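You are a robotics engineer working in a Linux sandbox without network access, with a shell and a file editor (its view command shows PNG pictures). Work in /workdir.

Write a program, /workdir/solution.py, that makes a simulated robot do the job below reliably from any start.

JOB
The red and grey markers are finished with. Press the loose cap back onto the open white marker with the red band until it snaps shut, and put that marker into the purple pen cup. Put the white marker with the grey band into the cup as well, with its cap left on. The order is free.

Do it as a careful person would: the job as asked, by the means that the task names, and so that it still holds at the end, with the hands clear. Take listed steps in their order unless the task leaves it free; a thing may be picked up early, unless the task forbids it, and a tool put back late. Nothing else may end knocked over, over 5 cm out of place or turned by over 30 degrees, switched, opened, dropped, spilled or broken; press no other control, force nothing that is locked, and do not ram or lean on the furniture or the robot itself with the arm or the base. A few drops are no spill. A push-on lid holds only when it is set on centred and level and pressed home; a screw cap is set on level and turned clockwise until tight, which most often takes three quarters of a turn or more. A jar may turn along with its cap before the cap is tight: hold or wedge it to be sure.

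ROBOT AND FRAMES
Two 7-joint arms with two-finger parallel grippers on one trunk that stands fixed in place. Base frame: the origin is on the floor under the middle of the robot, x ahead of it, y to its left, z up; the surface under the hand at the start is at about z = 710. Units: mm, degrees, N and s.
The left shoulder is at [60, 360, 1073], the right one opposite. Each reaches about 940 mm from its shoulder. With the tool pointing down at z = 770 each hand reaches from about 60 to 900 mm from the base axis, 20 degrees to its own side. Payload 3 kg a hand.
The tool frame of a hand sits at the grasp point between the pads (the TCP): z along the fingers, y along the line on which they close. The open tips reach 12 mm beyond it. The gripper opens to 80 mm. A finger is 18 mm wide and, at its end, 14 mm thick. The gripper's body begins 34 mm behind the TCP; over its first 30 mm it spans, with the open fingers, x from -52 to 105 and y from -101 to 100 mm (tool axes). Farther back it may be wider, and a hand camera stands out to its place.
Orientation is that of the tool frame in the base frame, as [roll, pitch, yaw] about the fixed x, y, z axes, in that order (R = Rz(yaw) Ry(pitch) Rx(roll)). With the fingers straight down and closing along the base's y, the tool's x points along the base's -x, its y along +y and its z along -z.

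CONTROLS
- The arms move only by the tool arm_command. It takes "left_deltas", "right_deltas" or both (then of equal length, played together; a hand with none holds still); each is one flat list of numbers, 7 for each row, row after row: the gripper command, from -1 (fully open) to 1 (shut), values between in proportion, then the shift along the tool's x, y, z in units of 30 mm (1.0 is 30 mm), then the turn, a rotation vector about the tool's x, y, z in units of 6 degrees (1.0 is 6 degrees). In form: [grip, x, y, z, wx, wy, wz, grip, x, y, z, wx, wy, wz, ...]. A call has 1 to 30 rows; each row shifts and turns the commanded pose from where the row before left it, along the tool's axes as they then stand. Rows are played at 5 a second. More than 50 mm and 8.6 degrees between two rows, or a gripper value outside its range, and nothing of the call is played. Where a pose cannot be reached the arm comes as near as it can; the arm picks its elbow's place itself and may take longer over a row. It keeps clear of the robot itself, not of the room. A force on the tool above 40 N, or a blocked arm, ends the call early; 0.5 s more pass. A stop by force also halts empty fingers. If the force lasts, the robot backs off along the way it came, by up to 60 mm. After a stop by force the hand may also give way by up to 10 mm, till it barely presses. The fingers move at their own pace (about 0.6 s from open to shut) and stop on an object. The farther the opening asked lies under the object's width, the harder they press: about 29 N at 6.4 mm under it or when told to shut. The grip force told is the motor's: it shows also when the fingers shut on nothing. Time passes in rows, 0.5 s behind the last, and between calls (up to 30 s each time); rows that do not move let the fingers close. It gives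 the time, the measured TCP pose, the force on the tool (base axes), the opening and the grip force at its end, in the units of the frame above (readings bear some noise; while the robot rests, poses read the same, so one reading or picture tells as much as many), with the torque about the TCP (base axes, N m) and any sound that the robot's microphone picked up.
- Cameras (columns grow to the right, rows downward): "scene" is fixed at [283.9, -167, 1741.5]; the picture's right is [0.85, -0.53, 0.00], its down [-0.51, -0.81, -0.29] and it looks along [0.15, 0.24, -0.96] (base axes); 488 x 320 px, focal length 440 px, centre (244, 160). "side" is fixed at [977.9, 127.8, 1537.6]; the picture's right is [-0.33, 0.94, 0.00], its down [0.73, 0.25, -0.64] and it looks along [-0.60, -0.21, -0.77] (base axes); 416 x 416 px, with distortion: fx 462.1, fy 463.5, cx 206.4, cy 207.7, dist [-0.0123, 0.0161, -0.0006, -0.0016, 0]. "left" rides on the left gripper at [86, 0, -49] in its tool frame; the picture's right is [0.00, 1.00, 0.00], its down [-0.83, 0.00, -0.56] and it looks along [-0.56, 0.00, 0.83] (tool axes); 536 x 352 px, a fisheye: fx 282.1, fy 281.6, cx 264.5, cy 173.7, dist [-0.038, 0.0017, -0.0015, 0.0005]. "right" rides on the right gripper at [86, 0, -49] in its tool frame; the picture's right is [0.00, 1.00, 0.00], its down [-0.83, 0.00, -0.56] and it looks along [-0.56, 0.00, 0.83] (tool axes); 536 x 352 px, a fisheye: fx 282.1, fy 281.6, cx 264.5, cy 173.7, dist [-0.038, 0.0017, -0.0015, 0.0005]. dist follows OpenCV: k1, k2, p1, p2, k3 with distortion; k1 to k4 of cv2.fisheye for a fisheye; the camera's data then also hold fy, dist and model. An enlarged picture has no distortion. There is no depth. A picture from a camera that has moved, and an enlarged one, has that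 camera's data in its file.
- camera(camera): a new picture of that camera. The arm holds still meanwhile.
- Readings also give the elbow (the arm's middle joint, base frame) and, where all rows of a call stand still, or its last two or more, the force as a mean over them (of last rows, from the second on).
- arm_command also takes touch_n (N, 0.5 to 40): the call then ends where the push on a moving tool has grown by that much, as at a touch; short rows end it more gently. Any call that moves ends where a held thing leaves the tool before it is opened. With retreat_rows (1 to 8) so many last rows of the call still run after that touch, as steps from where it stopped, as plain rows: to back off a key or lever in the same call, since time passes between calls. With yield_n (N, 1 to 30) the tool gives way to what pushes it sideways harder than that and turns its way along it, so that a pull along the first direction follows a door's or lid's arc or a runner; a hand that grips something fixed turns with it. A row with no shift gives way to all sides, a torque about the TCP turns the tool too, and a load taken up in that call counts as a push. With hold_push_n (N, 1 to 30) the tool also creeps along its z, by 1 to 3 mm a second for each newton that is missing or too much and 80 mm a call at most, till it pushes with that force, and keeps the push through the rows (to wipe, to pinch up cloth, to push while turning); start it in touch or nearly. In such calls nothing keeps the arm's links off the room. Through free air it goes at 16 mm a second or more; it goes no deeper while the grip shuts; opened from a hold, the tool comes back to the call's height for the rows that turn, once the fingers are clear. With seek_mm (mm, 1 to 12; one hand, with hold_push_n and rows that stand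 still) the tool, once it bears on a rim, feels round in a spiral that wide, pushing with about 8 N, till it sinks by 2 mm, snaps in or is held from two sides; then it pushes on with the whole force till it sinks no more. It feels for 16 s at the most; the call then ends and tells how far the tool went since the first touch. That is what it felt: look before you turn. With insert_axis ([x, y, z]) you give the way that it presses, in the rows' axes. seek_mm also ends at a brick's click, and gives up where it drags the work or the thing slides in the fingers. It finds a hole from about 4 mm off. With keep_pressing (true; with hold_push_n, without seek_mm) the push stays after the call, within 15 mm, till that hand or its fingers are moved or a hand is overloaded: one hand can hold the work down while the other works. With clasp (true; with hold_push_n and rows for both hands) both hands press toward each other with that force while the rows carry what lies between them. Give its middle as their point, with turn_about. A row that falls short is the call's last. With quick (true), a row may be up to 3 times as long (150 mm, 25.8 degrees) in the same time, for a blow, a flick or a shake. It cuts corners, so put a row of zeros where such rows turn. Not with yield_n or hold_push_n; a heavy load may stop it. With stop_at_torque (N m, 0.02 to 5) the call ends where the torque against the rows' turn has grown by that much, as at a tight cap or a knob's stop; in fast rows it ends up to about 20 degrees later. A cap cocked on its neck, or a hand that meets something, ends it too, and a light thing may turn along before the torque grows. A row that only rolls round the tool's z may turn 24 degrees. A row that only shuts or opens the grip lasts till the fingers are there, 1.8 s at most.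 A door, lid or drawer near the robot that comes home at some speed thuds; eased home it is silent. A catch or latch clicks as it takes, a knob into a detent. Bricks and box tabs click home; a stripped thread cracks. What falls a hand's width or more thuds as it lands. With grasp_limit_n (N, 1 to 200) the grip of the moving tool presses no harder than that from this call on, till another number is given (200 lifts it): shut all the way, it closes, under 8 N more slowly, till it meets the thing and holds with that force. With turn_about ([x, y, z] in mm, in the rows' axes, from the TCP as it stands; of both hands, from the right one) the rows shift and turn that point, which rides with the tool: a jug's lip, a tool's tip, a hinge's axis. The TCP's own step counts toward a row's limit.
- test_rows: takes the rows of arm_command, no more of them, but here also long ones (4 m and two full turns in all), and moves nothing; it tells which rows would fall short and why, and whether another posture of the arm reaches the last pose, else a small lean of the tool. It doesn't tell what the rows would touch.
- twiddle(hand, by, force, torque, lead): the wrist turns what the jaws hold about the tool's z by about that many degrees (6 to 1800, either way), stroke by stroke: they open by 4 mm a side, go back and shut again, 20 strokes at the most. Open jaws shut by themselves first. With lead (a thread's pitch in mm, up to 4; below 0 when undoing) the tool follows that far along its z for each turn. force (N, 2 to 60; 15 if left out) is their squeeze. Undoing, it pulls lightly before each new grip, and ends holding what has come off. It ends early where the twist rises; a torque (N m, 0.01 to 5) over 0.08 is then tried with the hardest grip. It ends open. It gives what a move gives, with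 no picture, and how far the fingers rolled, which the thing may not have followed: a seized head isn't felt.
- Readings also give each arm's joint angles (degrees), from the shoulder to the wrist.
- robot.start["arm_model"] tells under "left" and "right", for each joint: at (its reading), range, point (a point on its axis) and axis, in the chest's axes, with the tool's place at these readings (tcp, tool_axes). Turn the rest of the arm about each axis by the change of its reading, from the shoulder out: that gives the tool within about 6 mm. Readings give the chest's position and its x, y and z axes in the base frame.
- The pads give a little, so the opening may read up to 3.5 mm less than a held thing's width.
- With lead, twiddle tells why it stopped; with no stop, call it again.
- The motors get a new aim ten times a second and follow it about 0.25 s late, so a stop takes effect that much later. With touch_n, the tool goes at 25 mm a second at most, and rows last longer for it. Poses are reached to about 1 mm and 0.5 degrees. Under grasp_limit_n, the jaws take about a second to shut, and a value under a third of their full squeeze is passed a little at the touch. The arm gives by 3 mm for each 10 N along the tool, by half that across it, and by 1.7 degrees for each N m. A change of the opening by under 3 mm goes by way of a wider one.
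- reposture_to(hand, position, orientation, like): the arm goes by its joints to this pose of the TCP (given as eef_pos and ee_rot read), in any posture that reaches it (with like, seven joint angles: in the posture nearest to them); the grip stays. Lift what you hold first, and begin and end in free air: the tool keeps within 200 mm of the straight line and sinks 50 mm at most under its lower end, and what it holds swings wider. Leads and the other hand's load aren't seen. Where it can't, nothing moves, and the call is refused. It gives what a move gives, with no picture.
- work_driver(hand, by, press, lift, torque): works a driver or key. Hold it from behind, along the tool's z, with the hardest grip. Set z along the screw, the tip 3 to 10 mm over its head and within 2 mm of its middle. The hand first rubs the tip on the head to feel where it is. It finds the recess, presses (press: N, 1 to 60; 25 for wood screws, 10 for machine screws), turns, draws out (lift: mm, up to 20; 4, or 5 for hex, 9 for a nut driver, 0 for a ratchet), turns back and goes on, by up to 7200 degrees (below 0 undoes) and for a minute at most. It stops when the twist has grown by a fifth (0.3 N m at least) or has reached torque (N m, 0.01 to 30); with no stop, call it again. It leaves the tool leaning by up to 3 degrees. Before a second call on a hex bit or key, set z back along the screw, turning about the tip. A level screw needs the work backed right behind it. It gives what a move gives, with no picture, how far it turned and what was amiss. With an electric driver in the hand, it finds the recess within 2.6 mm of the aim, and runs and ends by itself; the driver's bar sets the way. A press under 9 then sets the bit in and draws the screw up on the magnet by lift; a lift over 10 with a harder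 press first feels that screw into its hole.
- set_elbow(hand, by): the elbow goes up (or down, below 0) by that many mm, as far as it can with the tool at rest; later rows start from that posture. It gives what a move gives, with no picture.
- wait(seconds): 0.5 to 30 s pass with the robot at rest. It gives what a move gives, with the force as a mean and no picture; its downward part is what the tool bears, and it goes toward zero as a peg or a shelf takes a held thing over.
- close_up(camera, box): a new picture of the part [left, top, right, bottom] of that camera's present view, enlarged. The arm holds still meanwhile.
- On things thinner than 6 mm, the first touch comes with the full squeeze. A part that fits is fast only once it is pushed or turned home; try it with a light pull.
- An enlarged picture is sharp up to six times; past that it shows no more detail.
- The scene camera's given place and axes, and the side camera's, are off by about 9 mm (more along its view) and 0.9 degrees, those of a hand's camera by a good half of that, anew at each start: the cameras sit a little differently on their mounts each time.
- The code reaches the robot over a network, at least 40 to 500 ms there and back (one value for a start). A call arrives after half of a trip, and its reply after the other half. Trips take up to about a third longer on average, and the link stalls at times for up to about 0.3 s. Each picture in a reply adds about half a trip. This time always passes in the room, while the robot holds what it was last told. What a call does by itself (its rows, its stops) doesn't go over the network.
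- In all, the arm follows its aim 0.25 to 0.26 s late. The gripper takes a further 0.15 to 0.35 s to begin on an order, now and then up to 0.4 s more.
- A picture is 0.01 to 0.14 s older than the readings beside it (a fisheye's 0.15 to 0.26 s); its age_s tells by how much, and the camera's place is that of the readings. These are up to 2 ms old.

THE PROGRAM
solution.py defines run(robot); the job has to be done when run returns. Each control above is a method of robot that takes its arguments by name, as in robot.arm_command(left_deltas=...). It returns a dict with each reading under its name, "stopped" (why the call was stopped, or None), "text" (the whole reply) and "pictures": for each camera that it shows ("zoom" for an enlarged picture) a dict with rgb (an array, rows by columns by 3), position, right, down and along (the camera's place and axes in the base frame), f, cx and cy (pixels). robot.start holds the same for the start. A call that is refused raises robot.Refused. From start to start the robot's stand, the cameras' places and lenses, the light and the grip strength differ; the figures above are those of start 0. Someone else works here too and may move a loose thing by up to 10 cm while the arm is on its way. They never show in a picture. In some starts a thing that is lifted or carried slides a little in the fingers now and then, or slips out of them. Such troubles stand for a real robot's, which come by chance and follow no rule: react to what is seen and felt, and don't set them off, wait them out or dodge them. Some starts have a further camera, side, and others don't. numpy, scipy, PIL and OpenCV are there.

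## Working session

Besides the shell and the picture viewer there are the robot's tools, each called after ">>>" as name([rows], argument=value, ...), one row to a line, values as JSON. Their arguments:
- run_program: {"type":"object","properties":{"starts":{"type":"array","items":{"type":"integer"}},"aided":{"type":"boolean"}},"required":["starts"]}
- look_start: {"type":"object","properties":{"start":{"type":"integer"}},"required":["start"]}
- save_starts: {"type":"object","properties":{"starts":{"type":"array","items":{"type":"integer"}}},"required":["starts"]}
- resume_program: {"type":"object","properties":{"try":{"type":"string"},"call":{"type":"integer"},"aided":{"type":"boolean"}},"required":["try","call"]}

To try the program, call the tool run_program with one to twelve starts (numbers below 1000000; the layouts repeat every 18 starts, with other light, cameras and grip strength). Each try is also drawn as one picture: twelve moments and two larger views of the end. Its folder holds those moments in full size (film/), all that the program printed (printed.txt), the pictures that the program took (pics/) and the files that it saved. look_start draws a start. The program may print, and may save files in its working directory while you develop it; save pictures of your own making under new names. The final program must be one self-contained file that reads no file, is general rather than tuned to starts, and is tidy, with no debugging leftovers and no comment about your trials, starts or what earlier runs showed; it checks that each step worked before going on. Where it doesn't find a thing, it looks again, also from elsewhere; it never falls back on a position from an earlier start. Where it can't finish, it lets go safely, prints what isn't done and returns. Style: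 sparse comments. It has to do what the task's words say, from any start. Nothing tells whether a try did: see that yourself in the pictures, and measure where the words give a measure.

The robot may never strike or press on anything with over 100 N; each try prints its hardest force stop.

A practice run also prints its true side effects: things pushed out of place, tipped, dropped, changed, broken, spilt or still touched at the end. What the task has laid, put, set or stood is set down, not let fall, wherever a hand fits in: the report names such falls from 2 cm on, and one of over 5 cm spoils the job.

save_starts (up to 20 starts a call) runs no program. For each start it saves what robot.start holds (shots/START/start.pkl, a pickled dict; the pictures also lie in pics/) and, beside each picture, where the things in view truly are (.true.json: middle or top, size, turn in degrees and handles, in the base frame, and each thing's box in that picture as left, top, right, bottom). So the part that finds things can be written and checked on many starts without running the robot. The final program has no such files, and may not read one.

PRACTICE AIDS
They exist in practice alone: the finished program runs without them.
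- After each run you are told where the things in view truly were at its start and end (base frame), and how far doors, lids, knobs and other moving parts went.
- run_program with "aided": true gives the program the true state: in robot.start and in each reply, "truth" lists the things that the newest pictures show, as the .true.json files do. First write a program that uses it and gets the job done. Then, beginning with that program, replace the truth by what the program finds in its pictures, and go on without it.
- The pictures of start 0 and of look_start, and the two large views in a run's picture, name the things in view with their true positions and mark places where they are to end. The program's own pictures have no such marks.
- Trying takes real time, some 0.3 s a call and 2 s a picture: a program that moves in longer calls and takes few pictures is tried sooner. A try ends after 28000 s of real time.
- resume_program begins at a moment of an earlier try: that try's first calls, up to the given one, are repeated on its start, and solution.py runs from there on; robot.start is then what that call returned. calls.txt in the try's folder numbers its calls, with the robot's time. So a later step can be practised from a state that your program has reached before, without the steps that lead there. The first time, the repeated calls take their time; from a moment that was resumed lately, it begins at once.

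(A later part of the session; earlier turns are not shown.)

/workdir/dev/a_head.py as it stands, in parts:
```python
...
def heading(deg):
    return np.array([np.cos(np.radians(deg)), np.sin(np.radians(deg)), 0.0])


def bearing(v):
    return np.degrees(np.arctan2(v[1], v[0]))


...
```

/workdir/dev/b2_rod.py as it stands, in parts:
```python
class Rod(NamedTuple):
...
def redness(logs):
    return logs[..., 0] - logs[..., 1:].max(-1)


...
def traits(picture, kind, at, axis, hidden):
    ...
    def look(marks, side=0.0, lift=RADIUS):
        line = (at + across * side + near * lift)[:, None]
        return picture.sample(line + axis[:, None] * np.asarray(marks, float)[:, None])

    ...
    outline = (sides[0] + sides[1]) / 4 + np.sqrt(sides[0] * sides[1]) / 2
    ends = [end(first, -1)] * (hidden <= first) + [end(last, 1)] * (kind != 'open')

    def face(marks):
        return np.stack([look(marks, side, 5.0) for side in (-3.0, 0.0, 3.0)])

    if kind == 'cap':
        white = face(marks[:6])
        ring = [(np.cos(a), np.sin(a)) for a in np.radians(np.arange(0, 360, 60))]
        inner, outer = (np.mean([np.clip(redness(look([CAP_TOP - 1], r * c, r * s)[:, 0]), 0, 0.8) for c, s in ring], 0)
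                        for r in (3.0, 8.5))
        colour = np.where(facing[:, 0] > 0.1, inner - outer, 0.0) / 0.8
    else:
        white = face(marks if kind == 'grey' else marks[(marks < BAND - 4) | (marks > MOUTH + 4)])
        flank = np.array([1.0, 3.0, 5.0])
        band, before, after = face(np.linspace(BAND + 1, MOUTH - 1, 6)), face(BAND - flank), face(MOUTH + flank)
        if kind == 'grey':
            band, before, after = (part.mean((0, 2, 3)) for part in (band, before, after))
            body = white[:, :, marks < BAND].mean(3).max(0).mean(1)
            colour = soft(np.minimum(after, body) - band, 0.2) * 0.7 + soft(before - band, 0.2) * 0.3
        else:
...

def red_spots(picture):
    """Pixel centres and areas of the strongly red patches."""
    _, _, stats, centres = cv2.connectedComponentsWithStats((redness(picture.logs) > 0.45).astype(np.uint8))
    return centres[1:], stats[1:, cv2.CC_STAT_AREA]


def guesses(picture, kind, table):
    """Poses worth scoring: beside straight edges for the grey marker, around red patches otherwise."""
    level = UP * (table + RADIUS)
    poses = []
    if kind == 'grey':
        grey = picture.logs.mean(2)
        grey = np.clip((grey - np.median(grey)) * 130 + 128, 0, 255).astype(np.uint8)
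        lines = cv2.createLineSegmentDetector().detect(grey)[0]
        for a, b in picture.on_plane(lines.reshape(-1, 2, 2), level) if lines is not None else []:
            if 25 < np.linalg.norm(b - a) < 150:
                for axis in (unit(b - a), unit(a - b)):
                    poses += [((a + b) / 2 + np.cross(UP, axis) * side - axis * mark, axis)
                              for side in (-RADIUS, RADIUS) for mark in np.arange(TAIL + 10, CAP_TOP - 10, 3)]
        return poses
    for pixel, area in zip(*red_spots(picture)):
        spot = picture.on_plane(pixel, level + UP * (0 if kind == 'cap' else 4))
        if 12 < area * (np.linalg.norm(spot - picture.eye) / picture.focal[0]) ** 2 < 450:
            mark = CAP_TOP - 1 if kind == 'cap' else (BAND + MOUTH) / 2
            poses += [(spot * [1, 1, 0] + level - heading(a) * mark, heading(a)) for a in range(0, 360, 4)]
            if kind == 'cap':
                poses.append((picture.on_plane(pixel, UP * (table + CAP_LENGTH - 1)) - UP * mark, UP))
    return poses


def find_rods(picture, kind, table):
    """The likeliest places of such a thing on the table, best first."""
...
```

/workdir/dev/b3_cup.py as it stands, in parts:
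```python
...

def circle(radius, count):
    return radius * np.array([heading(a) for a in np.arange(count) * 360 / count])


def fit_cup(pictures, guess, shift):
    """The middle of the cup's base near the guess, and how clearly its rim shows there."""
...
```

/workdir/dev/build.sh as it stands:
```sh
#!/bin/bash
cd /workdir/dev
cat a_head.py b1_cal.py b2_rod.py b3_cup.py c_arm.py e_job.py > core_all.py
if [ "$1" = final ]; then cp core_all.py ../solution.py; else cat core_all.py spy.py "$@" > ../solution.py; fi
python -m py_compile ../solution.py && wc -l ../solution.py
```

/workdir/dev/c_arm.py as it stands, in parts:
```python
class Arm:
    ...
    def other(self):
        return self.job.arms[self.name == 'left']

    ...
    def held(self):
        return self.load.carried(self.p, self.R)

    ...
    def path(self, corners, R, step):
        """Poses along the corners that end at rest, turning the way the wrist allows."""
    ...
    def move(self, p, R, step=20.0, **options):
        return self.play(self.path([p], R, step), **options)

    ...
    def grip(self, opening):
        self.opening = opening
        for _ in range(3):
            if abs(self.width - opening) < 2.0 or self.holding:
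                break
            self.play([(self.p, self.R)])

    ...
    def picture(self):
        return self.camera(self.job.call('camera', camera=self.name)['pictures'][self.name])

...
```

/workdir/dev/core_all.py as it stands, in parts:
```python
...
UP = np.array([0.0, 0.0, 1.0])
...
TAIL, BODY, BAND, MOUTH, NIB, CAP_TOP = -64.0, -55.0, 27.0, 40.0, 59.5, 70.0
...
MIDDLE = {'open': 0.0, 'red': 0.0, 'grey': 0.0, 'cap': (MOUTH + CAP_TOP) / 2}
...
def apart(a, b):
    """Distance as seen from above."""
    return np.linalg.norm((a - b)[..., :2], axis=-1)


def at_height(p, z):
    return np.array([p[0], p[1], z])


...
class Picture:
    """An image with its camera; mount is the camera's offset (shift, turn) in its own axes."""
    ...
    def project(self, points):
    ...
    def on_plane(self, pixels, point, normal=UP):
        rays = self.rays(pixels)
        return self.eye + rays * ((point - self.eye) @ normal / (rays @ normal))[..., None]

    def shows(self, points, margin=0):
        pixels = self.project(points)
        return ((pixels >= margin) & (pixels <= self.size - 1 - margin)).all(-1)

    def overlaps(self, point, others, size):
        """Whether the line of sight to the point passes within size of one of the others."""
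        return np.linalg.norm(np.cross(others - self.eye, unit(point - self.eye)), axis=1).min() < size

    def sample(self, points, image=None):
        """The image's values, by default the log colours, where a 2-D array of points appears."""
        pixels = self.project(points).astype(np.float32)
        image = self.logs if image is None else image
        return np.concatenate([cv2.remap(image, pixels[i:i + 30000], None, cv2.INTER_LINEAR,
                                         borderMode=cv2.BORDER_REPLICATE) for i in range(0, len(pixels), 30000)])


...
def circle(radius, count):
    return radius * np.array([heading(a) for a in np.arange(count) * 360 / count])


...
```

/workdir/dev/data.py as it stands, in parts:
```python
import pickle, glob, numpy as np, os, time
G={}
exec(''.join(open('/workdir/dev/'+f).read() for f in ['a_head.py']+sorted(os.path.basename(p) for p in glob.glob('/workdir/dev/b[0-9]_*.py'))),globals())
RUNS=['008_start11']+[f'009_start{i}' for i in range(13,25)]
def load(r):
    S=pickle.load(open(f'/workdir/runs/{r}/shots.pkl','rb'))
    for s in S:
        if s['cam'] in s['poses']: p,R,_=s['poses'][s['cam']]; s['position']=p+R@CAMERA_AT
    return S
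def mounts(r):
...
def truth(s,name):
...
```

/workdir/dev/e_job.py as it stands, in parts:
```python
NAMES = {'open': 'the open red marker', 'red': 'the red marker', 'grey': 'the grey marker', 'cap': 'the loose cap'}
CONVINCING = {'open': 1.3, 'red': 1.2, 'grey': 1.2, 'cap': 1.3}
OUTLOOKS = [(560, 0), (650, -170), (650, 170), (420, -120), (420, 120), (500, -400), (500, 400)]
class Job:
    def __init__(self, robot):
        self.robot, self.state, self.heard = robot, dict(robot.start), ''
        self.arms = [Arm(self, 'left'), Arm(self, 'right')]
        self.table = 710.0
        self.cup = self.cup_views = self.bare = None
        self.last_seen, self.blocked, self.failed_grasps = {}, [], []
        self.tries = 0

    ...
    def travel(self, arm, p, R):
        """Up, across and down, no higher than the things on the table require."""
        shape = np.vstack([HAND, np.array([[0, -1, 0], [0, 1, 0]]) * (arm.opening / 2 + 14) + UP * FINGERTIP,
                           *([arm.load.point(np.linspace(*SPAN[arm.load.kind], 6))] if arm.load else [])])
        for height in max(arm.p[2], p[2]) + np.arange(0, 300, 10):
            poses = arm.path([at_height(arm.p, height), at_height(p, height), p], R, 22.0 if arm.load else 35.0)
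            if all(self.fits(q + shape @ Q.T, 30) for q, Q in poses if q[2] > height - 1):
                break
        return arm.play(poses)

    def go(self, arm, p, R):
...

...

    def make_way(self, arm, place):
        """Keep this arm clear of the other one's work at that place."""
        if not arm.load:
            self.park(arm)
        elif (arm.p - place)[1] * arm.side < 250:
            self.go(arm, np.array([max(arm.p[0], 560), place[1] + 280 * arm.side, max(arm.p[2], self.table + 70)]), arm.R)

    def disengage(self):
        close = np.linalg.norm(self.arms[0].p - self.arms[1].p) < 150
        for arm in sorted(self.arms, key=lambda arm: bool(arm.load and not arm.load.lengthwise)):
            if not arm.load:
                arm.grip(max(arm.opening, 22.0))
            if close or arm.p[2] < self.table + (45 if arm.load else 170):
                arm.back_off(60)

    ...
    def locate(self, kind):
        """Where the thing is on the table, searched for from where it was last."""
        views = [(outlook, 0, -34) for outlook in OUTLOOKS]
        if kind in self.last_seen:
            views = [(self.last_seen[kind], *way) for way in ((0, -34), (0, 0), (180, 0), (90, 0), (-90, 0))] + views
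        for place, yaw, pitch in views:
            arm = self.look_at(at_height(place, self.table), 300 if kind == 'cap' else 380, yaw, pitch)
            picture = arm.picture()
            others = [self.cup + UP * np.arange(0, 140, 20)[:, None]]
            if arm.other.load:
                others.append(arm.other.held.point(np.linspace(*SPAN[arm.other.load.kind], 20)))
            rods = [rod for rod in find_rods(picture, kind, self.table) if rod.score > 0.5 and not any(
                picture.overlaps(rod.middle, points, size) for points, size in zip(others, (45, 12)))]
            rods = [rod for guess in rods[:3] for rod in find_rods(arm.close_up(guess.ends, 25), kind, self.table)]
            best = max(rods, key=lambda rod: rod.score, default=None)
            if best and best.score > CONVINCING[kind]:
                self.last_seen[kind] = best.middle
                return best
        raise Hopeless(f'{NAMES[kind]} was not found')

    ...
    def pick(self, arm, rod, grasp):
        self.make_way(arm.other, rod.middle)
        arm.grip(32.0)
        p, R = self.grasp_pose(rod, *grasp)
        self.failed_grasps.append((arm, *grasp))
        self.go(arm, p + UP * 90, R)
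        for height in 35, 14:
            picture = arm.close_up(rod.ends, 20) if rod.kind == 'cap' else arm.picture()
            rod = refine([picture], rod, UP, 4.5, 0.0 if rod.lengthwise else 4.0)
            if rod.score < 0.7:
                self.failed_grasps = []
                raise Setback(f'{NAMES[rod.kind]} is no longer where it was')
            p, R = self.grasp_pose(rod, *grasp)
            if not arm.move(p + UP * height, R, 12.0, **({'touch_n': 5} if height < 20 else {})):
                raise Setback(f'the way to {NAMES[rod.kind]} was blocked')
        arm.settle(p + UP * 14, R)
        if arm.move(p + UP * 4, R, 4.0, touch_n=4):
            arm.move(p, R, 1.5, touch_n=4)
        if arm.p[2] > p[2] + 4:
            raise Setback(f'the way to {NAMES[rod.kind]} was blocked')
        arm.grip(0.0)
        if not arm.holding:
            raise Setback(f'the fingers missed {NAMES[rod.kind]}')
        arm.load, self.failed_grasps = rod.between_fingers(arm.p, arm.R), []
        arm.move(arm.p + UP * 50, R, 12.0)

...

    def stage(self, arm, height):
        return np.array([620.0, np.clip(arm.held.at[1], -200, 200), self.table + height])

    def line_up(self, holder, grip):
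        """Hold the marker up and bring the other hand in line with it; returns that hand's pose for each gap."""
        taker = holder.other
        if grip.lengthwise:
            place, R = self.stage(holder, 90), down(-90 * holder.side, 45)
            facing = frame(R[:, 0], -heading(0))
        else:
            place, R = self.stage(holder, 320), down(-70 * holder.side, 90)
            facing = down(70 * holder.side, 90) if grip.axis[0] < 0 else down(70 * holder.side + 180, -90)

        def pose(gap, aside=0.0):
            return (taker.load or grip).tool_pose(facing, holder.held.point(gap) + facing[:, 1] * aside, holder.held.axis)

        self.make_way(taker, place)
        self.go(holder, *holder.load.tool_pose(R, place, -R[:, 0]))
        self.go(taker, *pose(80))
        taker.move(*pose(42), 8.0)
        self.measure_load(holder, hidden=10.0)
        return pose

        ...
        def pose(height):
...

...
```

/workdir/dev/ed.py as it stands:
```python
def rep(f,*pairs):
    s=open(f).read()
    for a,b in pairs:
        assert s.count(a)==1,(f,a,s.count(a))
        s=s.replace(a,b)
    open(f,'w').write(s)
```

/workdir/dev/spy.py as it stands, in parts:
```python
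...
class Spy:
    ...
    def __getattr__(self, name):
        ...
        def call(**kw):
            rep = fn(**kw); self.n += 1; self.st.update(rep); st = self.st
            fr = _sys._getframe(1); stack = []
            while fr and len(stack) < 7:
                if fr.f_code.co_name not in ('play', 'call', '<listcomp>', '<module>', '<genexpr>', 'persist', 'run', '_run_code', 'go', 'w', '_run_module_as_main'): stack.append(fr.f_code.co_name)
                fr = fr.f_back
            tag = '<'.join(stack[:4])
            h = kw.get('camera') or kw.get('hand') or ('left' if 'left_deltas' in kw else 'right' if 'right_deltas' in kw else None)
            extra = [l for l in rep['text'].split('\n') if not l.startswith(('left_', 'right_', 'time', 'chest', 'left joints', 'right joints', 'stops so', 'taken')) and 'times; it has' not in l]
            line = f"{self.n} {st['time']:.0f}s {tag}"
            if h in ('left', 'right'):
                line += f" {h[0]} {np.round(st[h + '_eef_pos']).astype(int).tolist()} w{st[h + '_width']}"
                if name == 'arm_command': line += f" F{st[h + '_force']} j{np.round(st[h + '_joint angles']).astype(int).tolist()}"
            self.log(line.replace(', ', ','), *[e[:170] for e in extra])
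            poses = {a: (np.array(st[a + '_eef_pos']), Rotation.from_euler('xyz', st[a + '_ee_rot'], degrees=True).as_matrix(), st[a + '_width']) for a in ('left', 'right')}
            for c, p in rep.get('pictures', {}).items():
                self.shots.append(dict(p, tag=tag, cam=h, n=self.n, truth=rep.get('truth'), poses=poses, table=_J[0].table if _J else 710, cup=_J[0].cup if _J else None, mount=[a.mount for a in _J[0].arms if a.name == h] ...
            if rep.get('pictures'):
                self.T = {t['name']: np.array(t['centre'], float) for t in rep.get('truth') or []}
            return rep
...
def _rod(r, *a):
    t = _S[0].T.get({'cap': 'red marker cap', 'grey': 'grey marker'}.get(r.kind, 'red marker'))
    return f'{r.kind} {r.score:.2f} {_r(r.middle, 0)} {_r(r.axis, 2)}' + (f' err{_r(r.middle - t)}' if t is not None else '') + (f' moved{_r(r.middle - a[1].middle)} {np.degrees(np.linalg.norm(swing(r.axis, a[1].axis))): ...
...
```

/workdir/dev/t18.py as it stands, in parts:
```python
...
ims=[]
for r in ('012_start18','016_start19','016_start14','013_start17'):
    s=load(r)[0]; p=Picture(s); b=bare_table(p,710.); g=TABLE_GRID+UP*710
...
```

View /workdir/v/a.png

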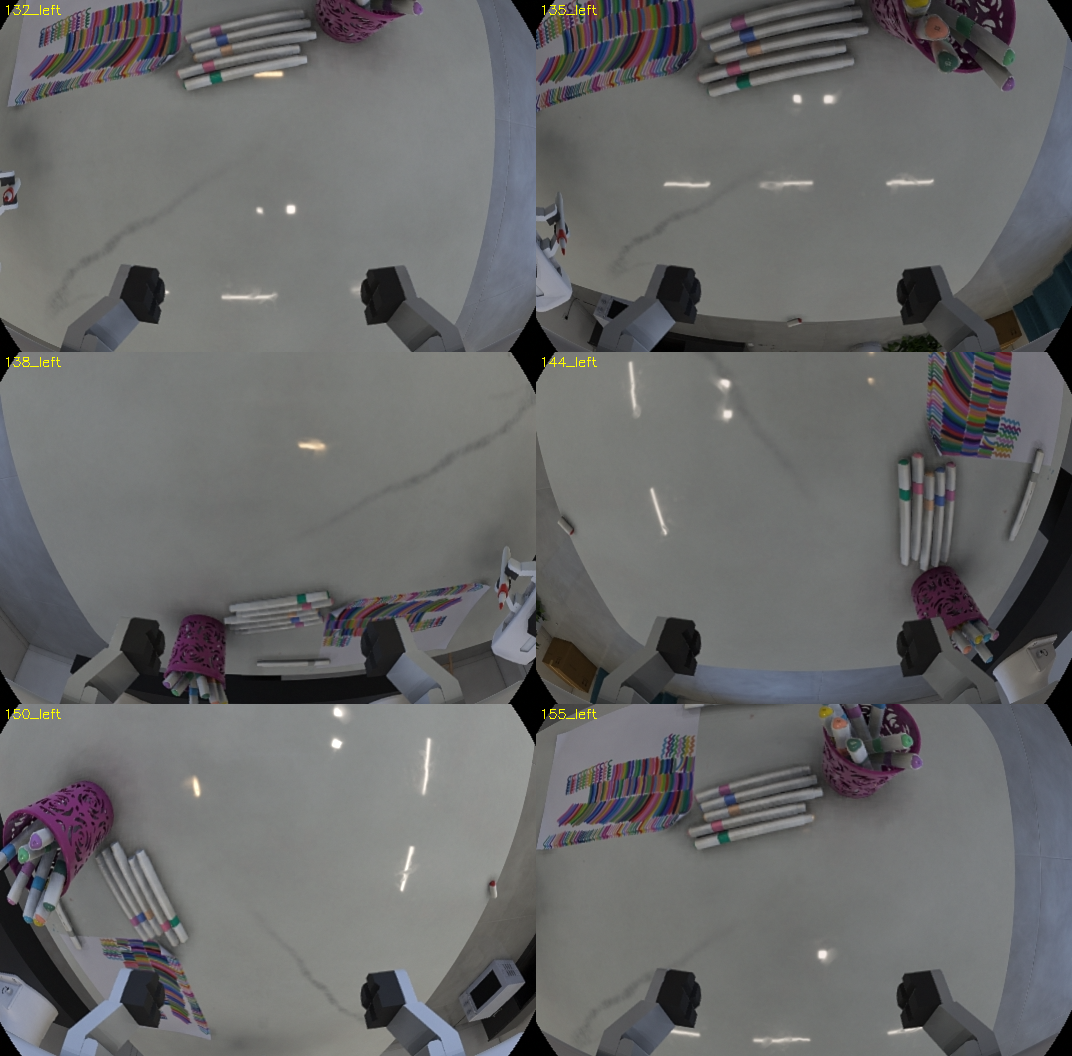

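```bash
cd /workdir/dev; cat > t20.py <<'E'
from data import *
import json,cv2
d=json.load(open('/workdir/runs/018_start28/pics/150_left.json')); print(list(d))
d['rgb']=cv2.imread('/workdir/runs/018_start28/pics/150_left.png')[...,::-1]
try:
    for k in ('position','right','down','along'): d[k]=np.array(d[k])
    print(Picture(d).on_plane(np.array([492.,185]),UP*716))
except Exception as e: print(e,{k:v for k,v in d.items() if k!='rgb'})
ims=[]
for r in ('016_start14','016_start15','016_start19','017_start15','017_start19','017_start20','017_start22'):
    k=0
    for s in load(r):
        t=truth(s,'red marker cap')
        if t is None or t[2]>720 or s['mount'] is None: continue
        p=Picture(s,s['mount'])
        if not p.shows(t,10): continue
        c=p.project(t); h=28*p.focal[0]/np.linalg.norm(t-p.eye)
        M=np.array([[64/h,0,64-c[0]*64/h],[0,64/h,64-c[1]*64/h]]); im=cv2.warpAffine(p.rgb[...,::-1],M,(128,128),flags=cv2.INTER_CUBIC)
        cv2.putText(im,f"{r[2]}_{r[-2:]}:{s['n']}",(2,10),0,0.35,(0,255,255),1); k+=1
        if k<=10: ims.append(im)
while len(ims)%10: ims.append(ims[0]*0)
cv2.imwrite('/workdir/v/a.png',np.vstack([np.hstack(ims[i:i+10]) for i in range(0,len(ims),10)]))
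E
python t20.py
```

```text
['position', 'right', 'down', 'along', 'f', 'cx', 'cy', 'fy', 'dist', 'model', 'age_s']
[955.21800824 -46.00692156 716.        ]
```

View /workdir/v/a.png

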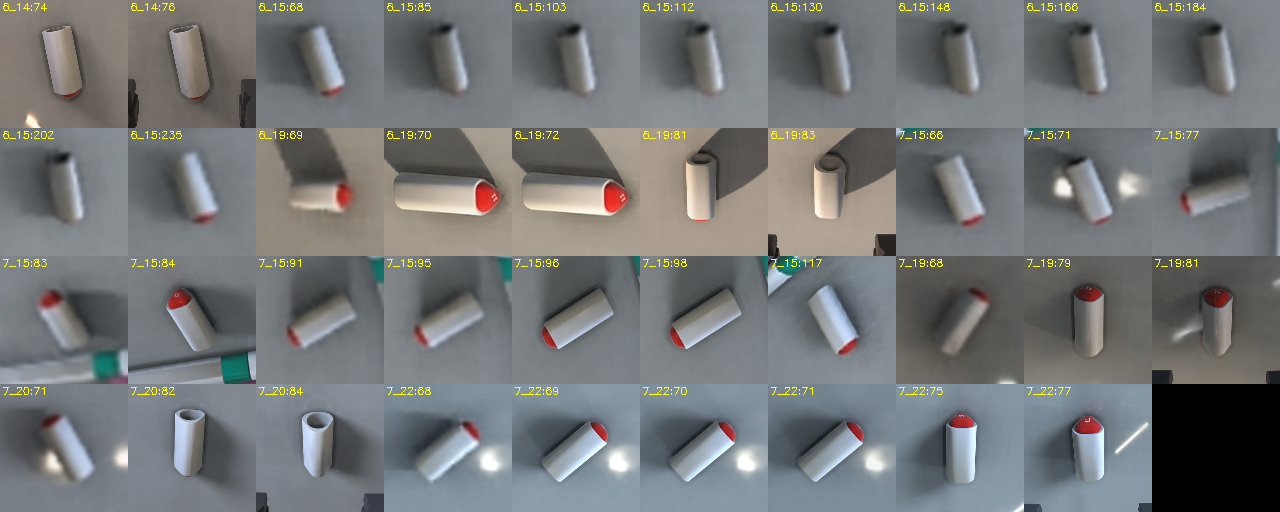

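```bash
cd /workdir/dev && cp b2_rod.py old/b2_rod_v3.py && cat > t21.py <<'E'
from data import *
import json,cv2,sys
from multiprocessing import Pool
def items(r):
    if r.startswith('018'):
        for f in sorted(glob.glob(f'/workdir/runs/{r}/pics/1[3-9]*.png')):
            d=json.load(open(f[:-3]+'json')); d['rgb']=cv2.imread(f)[...,::-1].copy()
            for k in ('position','right','down','along'): d[k]=np.array(d[k])
            yield os.path.basename(f)[:3],Picture(d),None
        return
    for s in load(r):
        if s['mount'] is None or not re.search('locate|close_up<pick',s['tag']): continue
        t=truth(s,'red marker cap'); m=truth(s,'red marker')
        if t is not None and (t[2]>730 or (m is not None and np.linalg.norm(t-m)<58)): continue
        if t is None and not (r.endswith('15') and s['n']%3==0): continue
        yield s['n'],Picture(s,s['mount']),t
import re
def job(r):
    out=[]
    for n,p,t in items(r):
        rods=find_rods(p,'cap',710.)
        good=[(i,x) for i,x in enumerate(rods) if t is not None and np.linalg.norm(x.middle-t)<5]
        bad=[x for x in rods if t is None or np.linalg.norm(x.middle-t)>22]
        near=[x for x in rods if t is not None and 5<=np.linalg.norm(x.middle-t)<=22]
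        if t is not None and not p.shows(t,15): t=None
        out.append((r,n,p.fisheye,None if t is None else t[2]>720,good[0][0] if good else -1,good[0][1].score if good else 0,max([x.score for x in bad],default=0),max([x.score for x in near],default=0)))
    return out
if __name__=='__main__':
    R=['016_start14','016_start15','016_start19','017_start15','017_start19','017_start20','017_start22','013_start13','013_start16','013_start21','013_start24','018_start28']
    O=sum(Pool(2).map(job,R,1),[])
    f=lambda v:' '.join(f'{x:.2f}' for x in v)
    for fish in (True,False):
        print('WIDE' if fish else 'ZOOM')
        for st in (True,False):
            o=[x for x in O if x[2]==fish and x[3]==st]
            print(' standing' if st else ' lying',' '.join(f'{x[5]:.2f}'+(f'/{x[4]}' if x[4]>0 else '')+('!' if x[7]>x[5] else '') for x in sorted(o,key=lambda x:x[5])))
        b=sorted([x for x in O if x[2]==fish],key=lambda x:-x[6])[:10]
        print(' false',' '.join(f'{x[6]:.2f}({x[0][2]}_{x[0][-2:]}:{x[1]})' for x in b))
E
time python t21.py
python - <<'E'
from ed import rep
rep('b2_rod.py',
("""        colour = np.where(facing[:, 0] > 0.1, inner - outer, 0.0) / 0.8
""","""        sliver = np.clip(redness(face(CAP_TOP + np.array([-1.5, 0, 1.5]), 0.0)), 0, 0.8).mean(0).max(1)
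        colour = (np.where(facing[:, 0] > 0.5, inner, np.maximum(inner, sliver)) - outer) / 0.8 * (facing[:, 0] > -0.4)
        halo = picture.sample((at + axis * MIDDLE[kind])[:, None] + circle(24, 20))
        colour = colour - np.clip(2 * np.diff(halo).std(1).sum(1) - 0.5, 0, 0.6)
"""),
("""    def face(marks):
        return np.stack([look(marks, side, 5.0) for""","""    def face(marks, lift=5.0):
        return np.stack([look(marks, side, lift) for"""),
("(redness(picture.logs) > 0.45)","(redness(picture.logs) > level)"),
("def red_spots(picture):","def red_spots(picture, level):"),
("""    for pixel, area in zip(*red_spots(picture)):""","""    for pixel, area in zip(*red_spots(picture, 0.3 if kind == 'cap' else 0.45)):"""),
("if 12 < area","if 3 < area"))
E
python t21.py
```

```text
WIDE
 standing 0.00 0.00 0.00 0.90/2 0.95/2 1.09/1 1.11 1.11/1 1.12/1 1.14 1.16 1.17 1.19/1 1.23 1.23 1.26 1.26 1.27 1.28/1 1.28 1.29 1.30 1.30 1.33 1.34 1.35 1.38 1.38 1.40 1.41 1.43 1.44
 lying 0.00 0.00 0.00 0.00 0.00 0.00 0.00 0.00 0.00 0.00 0.00 0.00 0.00 0.00 0.00 0.00 0.00 0.00 0.00 0.00 0.00 0.00 0.00 0.00 0.00 0.00 0.00 0.00 0.00 0.00 0.00 0.00 0.00 0.00 1.23 1.41 1.42 1.42 1.54
 false 1.45(3_16:75) 1.44(3_16:100) 1.41(3_16:57) 1.40(7_15:111) 1.40(7_15:276) 1.39(3_16:46) 1.38(7_20:35) 1.33(6_14:33) 1.31(3_24:55) 1.28(3_13:55)
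ZOOM
 standing 0.00 1.11 1.13 1.17 1.21 1.27/1 1.28 1.32/1 1.33 1.33/1 1.33 1.37 1.43 1.43 1.44 1.47 1.47 1.48 1.50 1.51 1.51 1.51 1.51 1.52 1.53 1.53 1.53 1.54 1.55 1.55 1.55 1.55 1.56 1.57 1.57 1.58 1.58 1.58 1.58 1.58 1.58 1.58 1.58 1.59 1.59 1.59 1.59 1.61 1.62 1.62 1.63 1.63 1.64 1.64
 lying 0.00 0.00 0.00 0.00 0.00 0.00 1.47 1.54 1.54 1.59 1.59 1.59 1.59 1.59 1.60 1.60 1.62 1.63 1.63 1.65
 false 1.56(7_15:279) 1.56(7_15:207) 1.55(7_15:114) 1.55(3_16:78) 1.54(3_16:76) 1.54(3_16:77) 1.53(3_16:102) 1.53(3_16:101) 1.53(3_16:103) 1.48(3_24:57)
WIDE
 standing 0.00! 0.00! 0.00! 0.90/4 0.95/4 1.09/2 1.11 1.11/3 1.12/1 1.14/1 1.16 1.17 1.19/2 1.23 1.23 1.26 1.26 1.27/1 1.28/1 1.28/2 1.28 1.30 1.31 1.33 1.34/1 1.35 1.38 1.38 1.40 1.40 1.43 1.44
 lying 0.00 0.00 0.00 0.00 0.00 0.00 0.00 0.00 0.00 0.00 0.00 0.00 0.00 0.00 0.00 0.00 0.00 0.00 0.00 0.00 0.00 0.00 0.00 1.05 1.08 1.10 1.11/1 1.15 1.19 1.21 1.21 1.22 1.22 1.23 1.24 1.41 1.42 1.42 1.54
 false 1.45(3_16:75) 1.44(3_16:100) 1.41(3_16:57) 1.40(7_15:111) 1.40(7_15:276) 1.39(3_16:46) 1.38(7_20:35) 1.35(7_22:28) 1.33(6_14:33) 1.32(3_13:42)
ZOOM
 standing 0.00! 1.11/2! 1.13 1.17 1.21 1.27/2 1.29 1.32/1 1.32 1.33/1 1.34 1.37 1.43 1.44 1.44 1.47 1.47 1.47 1.48 1.50 1.51 1.51 1.51 1.52 1.53 1.53 1.53 1.54 1.55 1.55 1.55 1.56 1.56 1.57 1.57 1.58 1.58 1.58 1.58 1.58 1.58 1.58 1.59 1.59 1.59 1.59 1.60 1.61 1.62 1.62 1.63 1.63 1.63 1.64
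 lying 0.00 0.00 0.00 0.90/1! 1.30 1.45 1.47 1.54 1.54 1.58 1.60 1.61 1.61 1.61 1.63 1.63 1.63 1.63 1.63 1.65
 false 1.56(7_15:279) 1.56(7_15:207) 1.55(7_15:114) 1.55(3_16:78) 1.54(3_16:76) 1.54(3_16:77) 1.53(3_16:102) 1.53(3_16:101) 1.53(3_16:103) 1.48(3_24:57)
real	0m30.360s
user	0m47.539s
sys	0m8.312s
```

```bash
cd /workdir/dev && python - <<'E'
from ed import rep
rep('t21.py',
("        yield s['n'],Picture(s,s['mount']),t","        if s['poses']['right' if s['cam']=='left' else 'left'][2]>16: continue\n        p=Picture(s,s['mount']); p.hand=s['poses']['right' if s['cam']=='left' else 'left'][0]\n        yield s['n'],p,t"),
("        rods=find_rods(p,'cap',710.)\n","        rods=find_rods(p,'cap',710.)\n        if hasattr(p,'hand'): rods=[x for x in rods if not p.overlaps(x.middle,p.hand[None],75)]\n"))
E
python t21.py; cp b2_rod.py /tmp/new.py; cp old/b2_rod_v3.py b2_rod.py; python t21.py | grep false; cp /tmp/new.py b2_rod.py
```

```text
WIDE
 standing 1.11 1.16 1.23 1.23 1.26 1.33 1.35 1.38 1.38 1.40 1.40 1.43 1.44
 lying 0.00 0.00 0.00 0.00 0.00 0.00 0.00 0.00 0.00 0.00 0.00 0.00 0.00 0.00 0.00 0.00 0.00 0.00 0.00 0.00 0.00 0.00 0.00 1.05 1.08 1.10 1.11/1 1.15 1.19 1.21 1.21 1.22 1.22 1.23 1.24 1.41 1.42 1.42 1.54
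 false 1.25(7_15:396) 1.22(7_15:138) 1.22(6_15:240) 1.21(7_15:77) 1.20(7_15:158) 1.19(7_15:305) 1.19(7_15:163) 1.18(7_15:296) 1.18(7_15:168) 1.18(7_15:189)
ZOOM
 standing 1.11/2! 1.13 1.17 1.21 1.29 1.32 1.34 1.37 1.43 1.44 1.44 1.47 1.47 1.47 1.48 1.50 1.51 1.51 1.51 1.52 1.53 1.53 1.53 1.54 1.55 1.55 1.55 1.56 1.56 1.57 1.57 1.58 1.58 1.58 1.58 1.58 1.58 1.59 1.59 1.59 1.59 1.60 1.61 1.62 1.62 1.63 1.63
 lying 0.00 0.00 1.30 1.45 1.47 1.54 1.54 1.58 1.60 1.61 1.61 1.61 1.63 1.63 1.63 1.63 1.63 1.65
 false 1.40(7_15:306) 1.39(7_15:315) 1.39(7_15:307) 1.39(7_15:360) 1.38(7_15:333) 1.38(7_15:308) 1.38(7_15:369) 1.38(7_15:351) 1.38(7_15:324) 1.38(7_15:342)
 false 1.24(8_28:161) 1.20(8_28:179) 1.17(8_28:170) 1.17(7_15:250) 1.15(6_15:148) 1.15(8_28:132) 1.14(7_15:184) 1.12(8_28:135) 1.11(8_28:138) 1.11(7_15:189)
 false 1.43(8_28:162) 1.42(6_15:106) 1.42(8_28:163) 1.39(7_15:306) 1.39(7_15:307) 1.39(7_15:308) 1.39(7_15:360) 1.38(8_28:172) 1.38(7_15:315) 1.38(7_15:333)
```

```bash
cd /workdir/dev && cat > t22.py <<'E'
from t21 import *
ims=[]
def crop(p,t,txt,rod=None):
    c=p.project(t); h=35*p.focal[0]/np.linalg.norm(t-p.eye); k=64/h
    M=np.array([[k,0,64-c[0]*k],[0,k,64-c[1]*k]]); im=cv2.warpAffine(p.rgb[...,::-1].copy(),M,(128,128),flags=cv2.INTER_CUBIC)
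    if rod is not None:
        e=(p.project(rod.ends)-c)*k+64; cv2.line(im,tuple(e[0].astype(int)),tuple(e[1].astype(int)),(0,255,0),1)
    cv2.putText(im,txt,(2,10),0,0.33,(0,255,255),1); ims.append(im)
for r in ['016_start14','016_start15','017_start15','017_start20','013_start16']:
    k=0;z=0
    for n,p,t in items(r):
        rods=[x for x in find_rods(p,'cap',710.) if not p.overlaps(x.middle,p.hand[None],75)]
        bad=[x for x in rods if t is None or np.linalg.norm(x.middle-t)>5]
        good=[x for x in rods if t is not None and np.linalg.norm(x.middle-t)<=5]
        if bad and bad[0].score>1.17 and k<7: k+=1; crop(p,bad[0].middle,f'F{r[2]}_{r[-2:]}:{n} {bad[0].score:.2f}',bad[0])
        if t is not None and p.shows(t,15) and not good and z<5: z+=1; crop(p,t,f'miss{r[2]}_{r[-2:]}:{n}')
while len(ims)%10: ims.append(ims[0]*0)
cv2.imwrite('/workdir/v/a.png',np.vstack([np.hstack(ims[i:i+10]) for i in range(0,len(ims),10)]))
E
python t22.py
```

```text
(no output)
```

View /workdir/v/a.png

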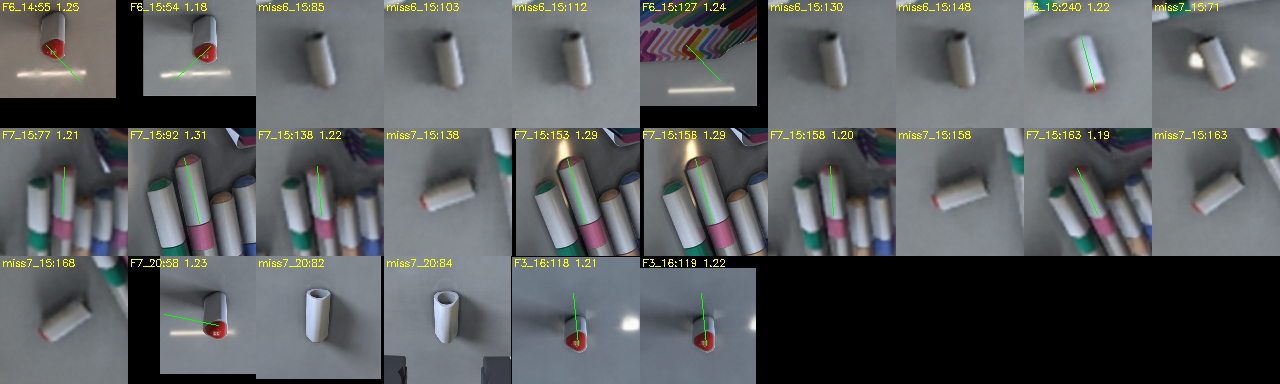

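```bash
cd /workdir/dev && python - <<'E'
from ed import rep
rep('b2_rod.py',
("""        halo = picture.sample((at + axis * MIDDLE[kind])[:, None] + circle(24, 20))
        colour = colour - np.clip(2 * np.diff(halo).std(1).sum(1) - 0.5, 0, 0.6)
""","""        halo = picture.sample((at + axis * MIDDLE[kind])[:, None] + circle(24, 20))
        band = np.ptp(face([BAND + 3, MOUTH - 4]).mean((0, 2)) - white.mean((0, 2)), axis=1) * (abs(axis[:, 2]) < 0.5)
        colour = colour - np.clip(2 * np.diff(halo).std(1).sum(1) - 0.5, 0, 0.6) - np.clip(3 * band - 0.6, 0, 0.8)
"""),
("(redness(picture.logs) > level)","(redness(picture.logs - picture.neutral) > level)"),
("0.3 if kind == 'cap'","0.25 if kind == 'cap'"),("if 3 < area","if 2 < area"))
E
time python t21.py; python t22.py
```

```text
WIDE
 standing 1.11 1.16 1.23 1.23 1.26 1.33 1.35 1.38 1.38 1.40 1.41 1.43 1.44
 lying 0.00 0.00 0.00 0.00 0.00 0.00 0.00 0.00 0.00 0.00 0.00 0.00 0.00 0.00 0.00 0.00 1.01/3 1.01/3 1.01/3 1.02/3 1.02/3 1.04/3 1.05 1.08 1.09 1.10/1 1.11/1 1.15 1.19 1.21 1.21 1.22 1.22 1.24 1.26 1.41 1.42 1.42 1.54
 false 1.25(7_15:396) 1.22(6_15:240) 1.19(7_15:305) 1.18(7_15:296) 1.18(7_15:158) 1.18(8_28:161) 1.17(7_15:138) 1.17(7_15:163) 1.16(8_28:170) 1.16(8_28:179)
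ZOOM
 standing 1.11/2! 1.13 1.17 1.21 1.28 1.32 1.34 1.37 1.43 1.44 1.44 1.47 1.47 1.47 1.48 1.50 1.51 1.51 1.51 1.52 1.52 1.53 1.53 1.53 1.55 1.55 1.55 1.56 1.56 1.57 1.57 1.58 1.58 1.58 1.58 1.58 1.58 1.59 1.59 1.59 1.59 1.60 1.61 1.62 1.62 1.63 1.63
 lying 0.00 0.00 1.30 1.45 1.47 1.54 1.54 1.59 1.60 1.61 1.61 1.61 1.63 1.63 1.63 1.63 1.63 1.65
 false 1.40(7_15:306) 1.39(7_15:360) 1.39(7_15:315) 1.39(7_15:307) 1.39(7_15:342) 1.39(7_15:308) 1.38(7_15:333) 1.38(7_15:324) 1.38(7_15:369) 1.38(7_15:351)
real	0m33.296s
user	0m54.845s
sys	0m3.910s
```

View /workdir/v/a.png

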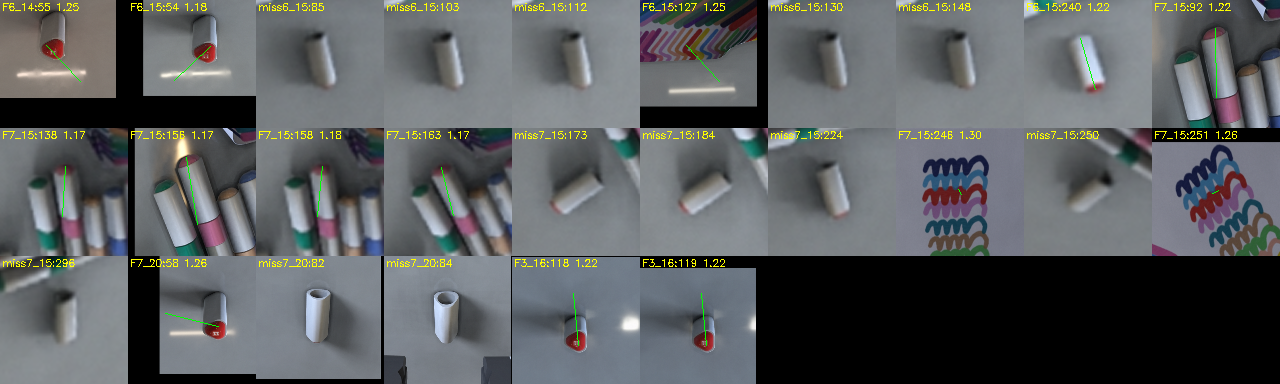

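```bash
cd /workdir/dev && python - <<'E'
from ed import rep
rep('b2_rod.py',
("""        ring = [(np.cos(a), np.sin(a)) for a in np.radians(np.arange(0, 360, 60))]
        inner, outer = (np.mean([np.clip(redness(look([CAP_TOP - 1], r * c, r * s)[:, 0]), 0, 0.8) for c, s in ring], 0)
                        for r in (3.0, 8.5))
""","""        disc, fringe, halo = (np.hstack([look([CAP_TOP - 1], x, y) for x, y, _ in circle(radius, count)])
                              for radius, count in ((3.0, 6), (8.5, 6), (14.0, 16)))
        inner, outer = (np.clip(redness(ring), 0, 0.8).mean(1) for ring in (disc, fringe))
"""),
("""        halo = picture.sample((at + axis * MIDDLE[kind])[:, None] + circle(24, 20))
""",""),
("(abs(axis[:, 2]) < 0.5)","(facing[:, 0] < 0.9)"),
("np.clip(2 * np.diff(halo).std(1).sum(1) - 0.5, 0, 0.6)","np.clip(3 * np.diff(halo).std(1).sum(1) - 0.4, 0, 0.8)"))
rep('b3_cup.py',("""def circle(radius, count):
    return radius * np.array([heading(a) for a in np.arange(count) * 360 / count])


""",""))
rep('a_head.py',("def bearing(v):","""def circle(radius, count):
    return radius * np.array([heading(a) for a in np.arange(count) * 360 / count])


def bearing(v):"""))
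rep('t22.py',("1.17","1.08"))
E
time python t21.py; python t22.py
```

```text
WIDE
 standing 1.11 1.16 1.23 1.23 1.26 1.33 1.35 1.38 1.38 1.40 1.41 1.43 1.44
 lying 0.00 0.00 0.00 0.00 0.00 0.00 0.00 0.00 0.00 0.00 0.00 0.00 0.00 0.00 0.00 0.00 1.01/2 1.01/2 1.01/2 1.02/1 1.02/1 1.04/1 1.05 1.08/1 1.08 1.09/1 1.10 1.15 1.19 1.19 1.20 1.20 1.20 1.21 1.26 1.41 1.42 1.42 1.54
 false 1.25(7_15:396) 1.22(6_15:240) 1.18(7_15:158) 1.17(7_15:138) 1.17(7_15:163) 1.17(8_28:161) 1.16(8_28:170) 1.16(8_28:179) 1.16(7_15:189) 1.16(7_15:168)
ZOOM
 standing 1.11/1! 1.13 1.17 1.21 1.28 1.32 1.34 1.37 1.43 1.44 1.44 1.47 1.47 1.47 1.48 1.50 1.51 1.51 1.51 1.51 1.52 1.52 1.53 1.53 1.53 1.55 1.55 1.56 1.56 1.57 1.57 1.58 1.58 1.58 1.58 1.58 1.58 1.59 1.59 1.59 1.59 1.60 1.61 1.62 1.62 1.63 1.63
 lying 0.00 0.00 1.27 1.27 1.30 1.45 1.47 1.54 1.54 1.58 1.58 1.59 1.59 1.60 1.63 1.63 1.63 1.65
 false 1.19(7_19:69) 1.15(7_19:53) 1.15(6_15:54) 1.15(6_15:106) 1.15(6_14:55) 1.11(7_15:92) 1.10(7_15:97) 1.09(7_22:77) 1.09(7_15:153) 1.09(7_15:156)
real	0m29.247s
user	0m48.830s
sys	0m2.968s
```

View /workdir/v/a.png

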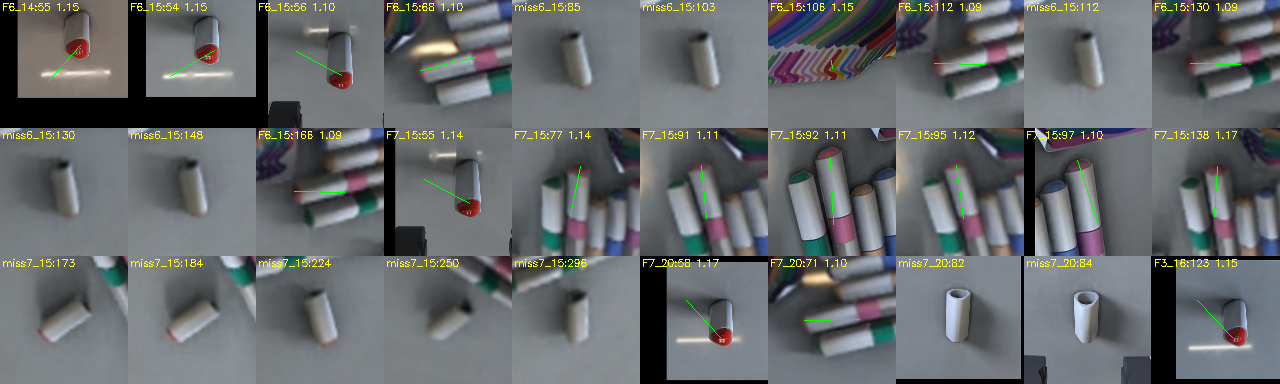

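```bash
cd /workdir/dev && python - <<'E'
from ed import rep
rep('e_job.py',
("'cap': 1.3}","'cap': 1.25}"),
("self.last_seen, self.blocked, self.failed_grasps = {}, [], []","self.last_seen, self.blocked, self.failed_grasps, self.decoys = {}, [], [], []"),
('''        """Up, across and down, no higher than the things on the table require."""
''','''        """Straight if the way is clear, else up, across and down, no higher than need be."""
'''),
("""        for height in max(arm.p[2], p[2]) + np.arange(0, 300, 10):
            poses = arm.path([at_height(arm.p, height), at_height(p, height), p], R, 22.0 if arm.load else 35.0)
""","""        for height in 0.0, *(max(arm.p[2], p[2]) + np.arange(0, 300, 10)):
            corners = [at_height(arm.p, height), at_height(p, height), p] if height else [p]
            poses = arm.path(corners, R, 22.0 if arm.load else 35.0)
"""),
("max(arm.p[2], self.table + 70)]), arm.R)","max(arm.p[2], self.table + 55)]), arm.R)"),
("(45 if arm.load else 170)","(40 if arm.load else 170)"),
("        views = [(outlook, 0, -34) for outlook in OUTLOOKS]\n","        views = [(outlook, 0, -34) for outlook in OUTLOOKS] + [(outlook, 180, 0) for outlook in OUTLOOKS[:3]]\n"),
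("""            best = max(rods, key=lambda rod: rod.score, default=None)
""","""            rods = [rod for rod in rods if sum(apart(rod.middle, decoy) < 15 for decoy in self.decoys) < 2]
            best = max(rods, key=lambda rod: rod.score, default=None)
"""),
("""                self.failed_grasps = []
                raise""","""                self.failed_grasps = []
                self.decoys.append(rod.middle)
                raise"""),
("arm.move(arm.p + UP * 50, R, 12.0)","arm.move(arm.p + UP * 40, R, 12.0)"),
("""    def stage(self, arm, height):
        return np.array([620.0, np.clip(arm.held.at[1], -200, 200), self.table + height])
""","""    def stage(self, holder, height):
        \"\"\"Where the hands meet: near the marker, and clear of a cap that is already held.\"\"\"
        y = holder.other.p[1] + 255 * holder.side if holder.other.load else np.clip(holder.held.at[1], -200, 200)
        return np.array([600.0, np.clip(y, -280, 280), self.table + height])
"""),
("self.stage(holder, 90)","self.stage(holder, 80)"),
("""        self.make_way(taker, place)
        self.go(holder,""","""        self.make_way(taker, place, 200)
        self.go(holder,"""),
("self.go(taker, *pose(80))","self.go(taker, *pose(65))"),
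("""    def make_way(self, arm, place):""","""    def make_way(self, arm, place, clearance=250):"""),
("""arm.side < 250:
            self.go(arm, np.array([max(arm.p[0], 560), place[1] + 280 * arm.side, max(arm.p[2], self.table + 55)]), arm.R)
""","""arm.side < clearance:
            aside = place[1] + (clearance + 30) * arm.side
            self.go(arm, np.array([max(arm.p[0], 560), aside, max(arm.p[2], self.table + 55)]), arm.R)
"""))
E
./build.sh; sed -n '/def line_up/,/return pose/p' e_job.py
```

```text
1145 ../solution.py
    def line_up(self, holder, grip):
        """Hold the marker up and bring the other hand in line with it; returns that hand's pose for each gap."""
        taker = holder.other
        if grip.lengthwise:
            place, R = self.stage(holder, 80), down(-90 * holder.side, 45)
            facing = frame(R[:, 0], -heading(0))
        else:
            place, R = self.stage(holder, 320), down(-70 * holder.side, 90)
            facing = down(70 * holder.side, 90) if grip.axis[0] < 0 else down(70 * holder.side + 180, -90)

        def pose(gap, aside=0.0):
            return (taker.load or grip).tool_pose(facing, holder.held.point(gap) + facing[:, 1] * aside, holder.held.axis)

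        self.make_way(taker, place, 200)
        self.go(holder, *holder.load.tool_pose(R, place, -R[:, 0]))
        self.go(taker, *pose(65))
        taker.move(*pose(42), 8.0)
        self.measure_load(holder, hidden=10.0)
        return pose
```

```bash
cd /workdir/dev && python - <<'E'
from ed import rep
rep('e_job.py',
("""        self.go(taker, *pose(65))
        taker.move(*pose(42), 8.0)
""","""        p, R = pose(44)
        self.go(taker, p - R[:, 2] * (20 if grip.lengthwise else 70), R)
        taker.move(p, R, 8.0)
"""))
rep('spy.py',("self.shots.append(dict(p, tag","self.shots.append(dict(p, rgb=np.array(p['rgb']), tag"))
E
./build.sh; cd ..; rm -rf runs/018_* runs/015_* ; for r in runs/00[0-9]_* runs/01[0-4]_*; do rm -rf $r/pics; done; du -sh runs
```

```text
1146 ../solution.py
1.9G	runs
```

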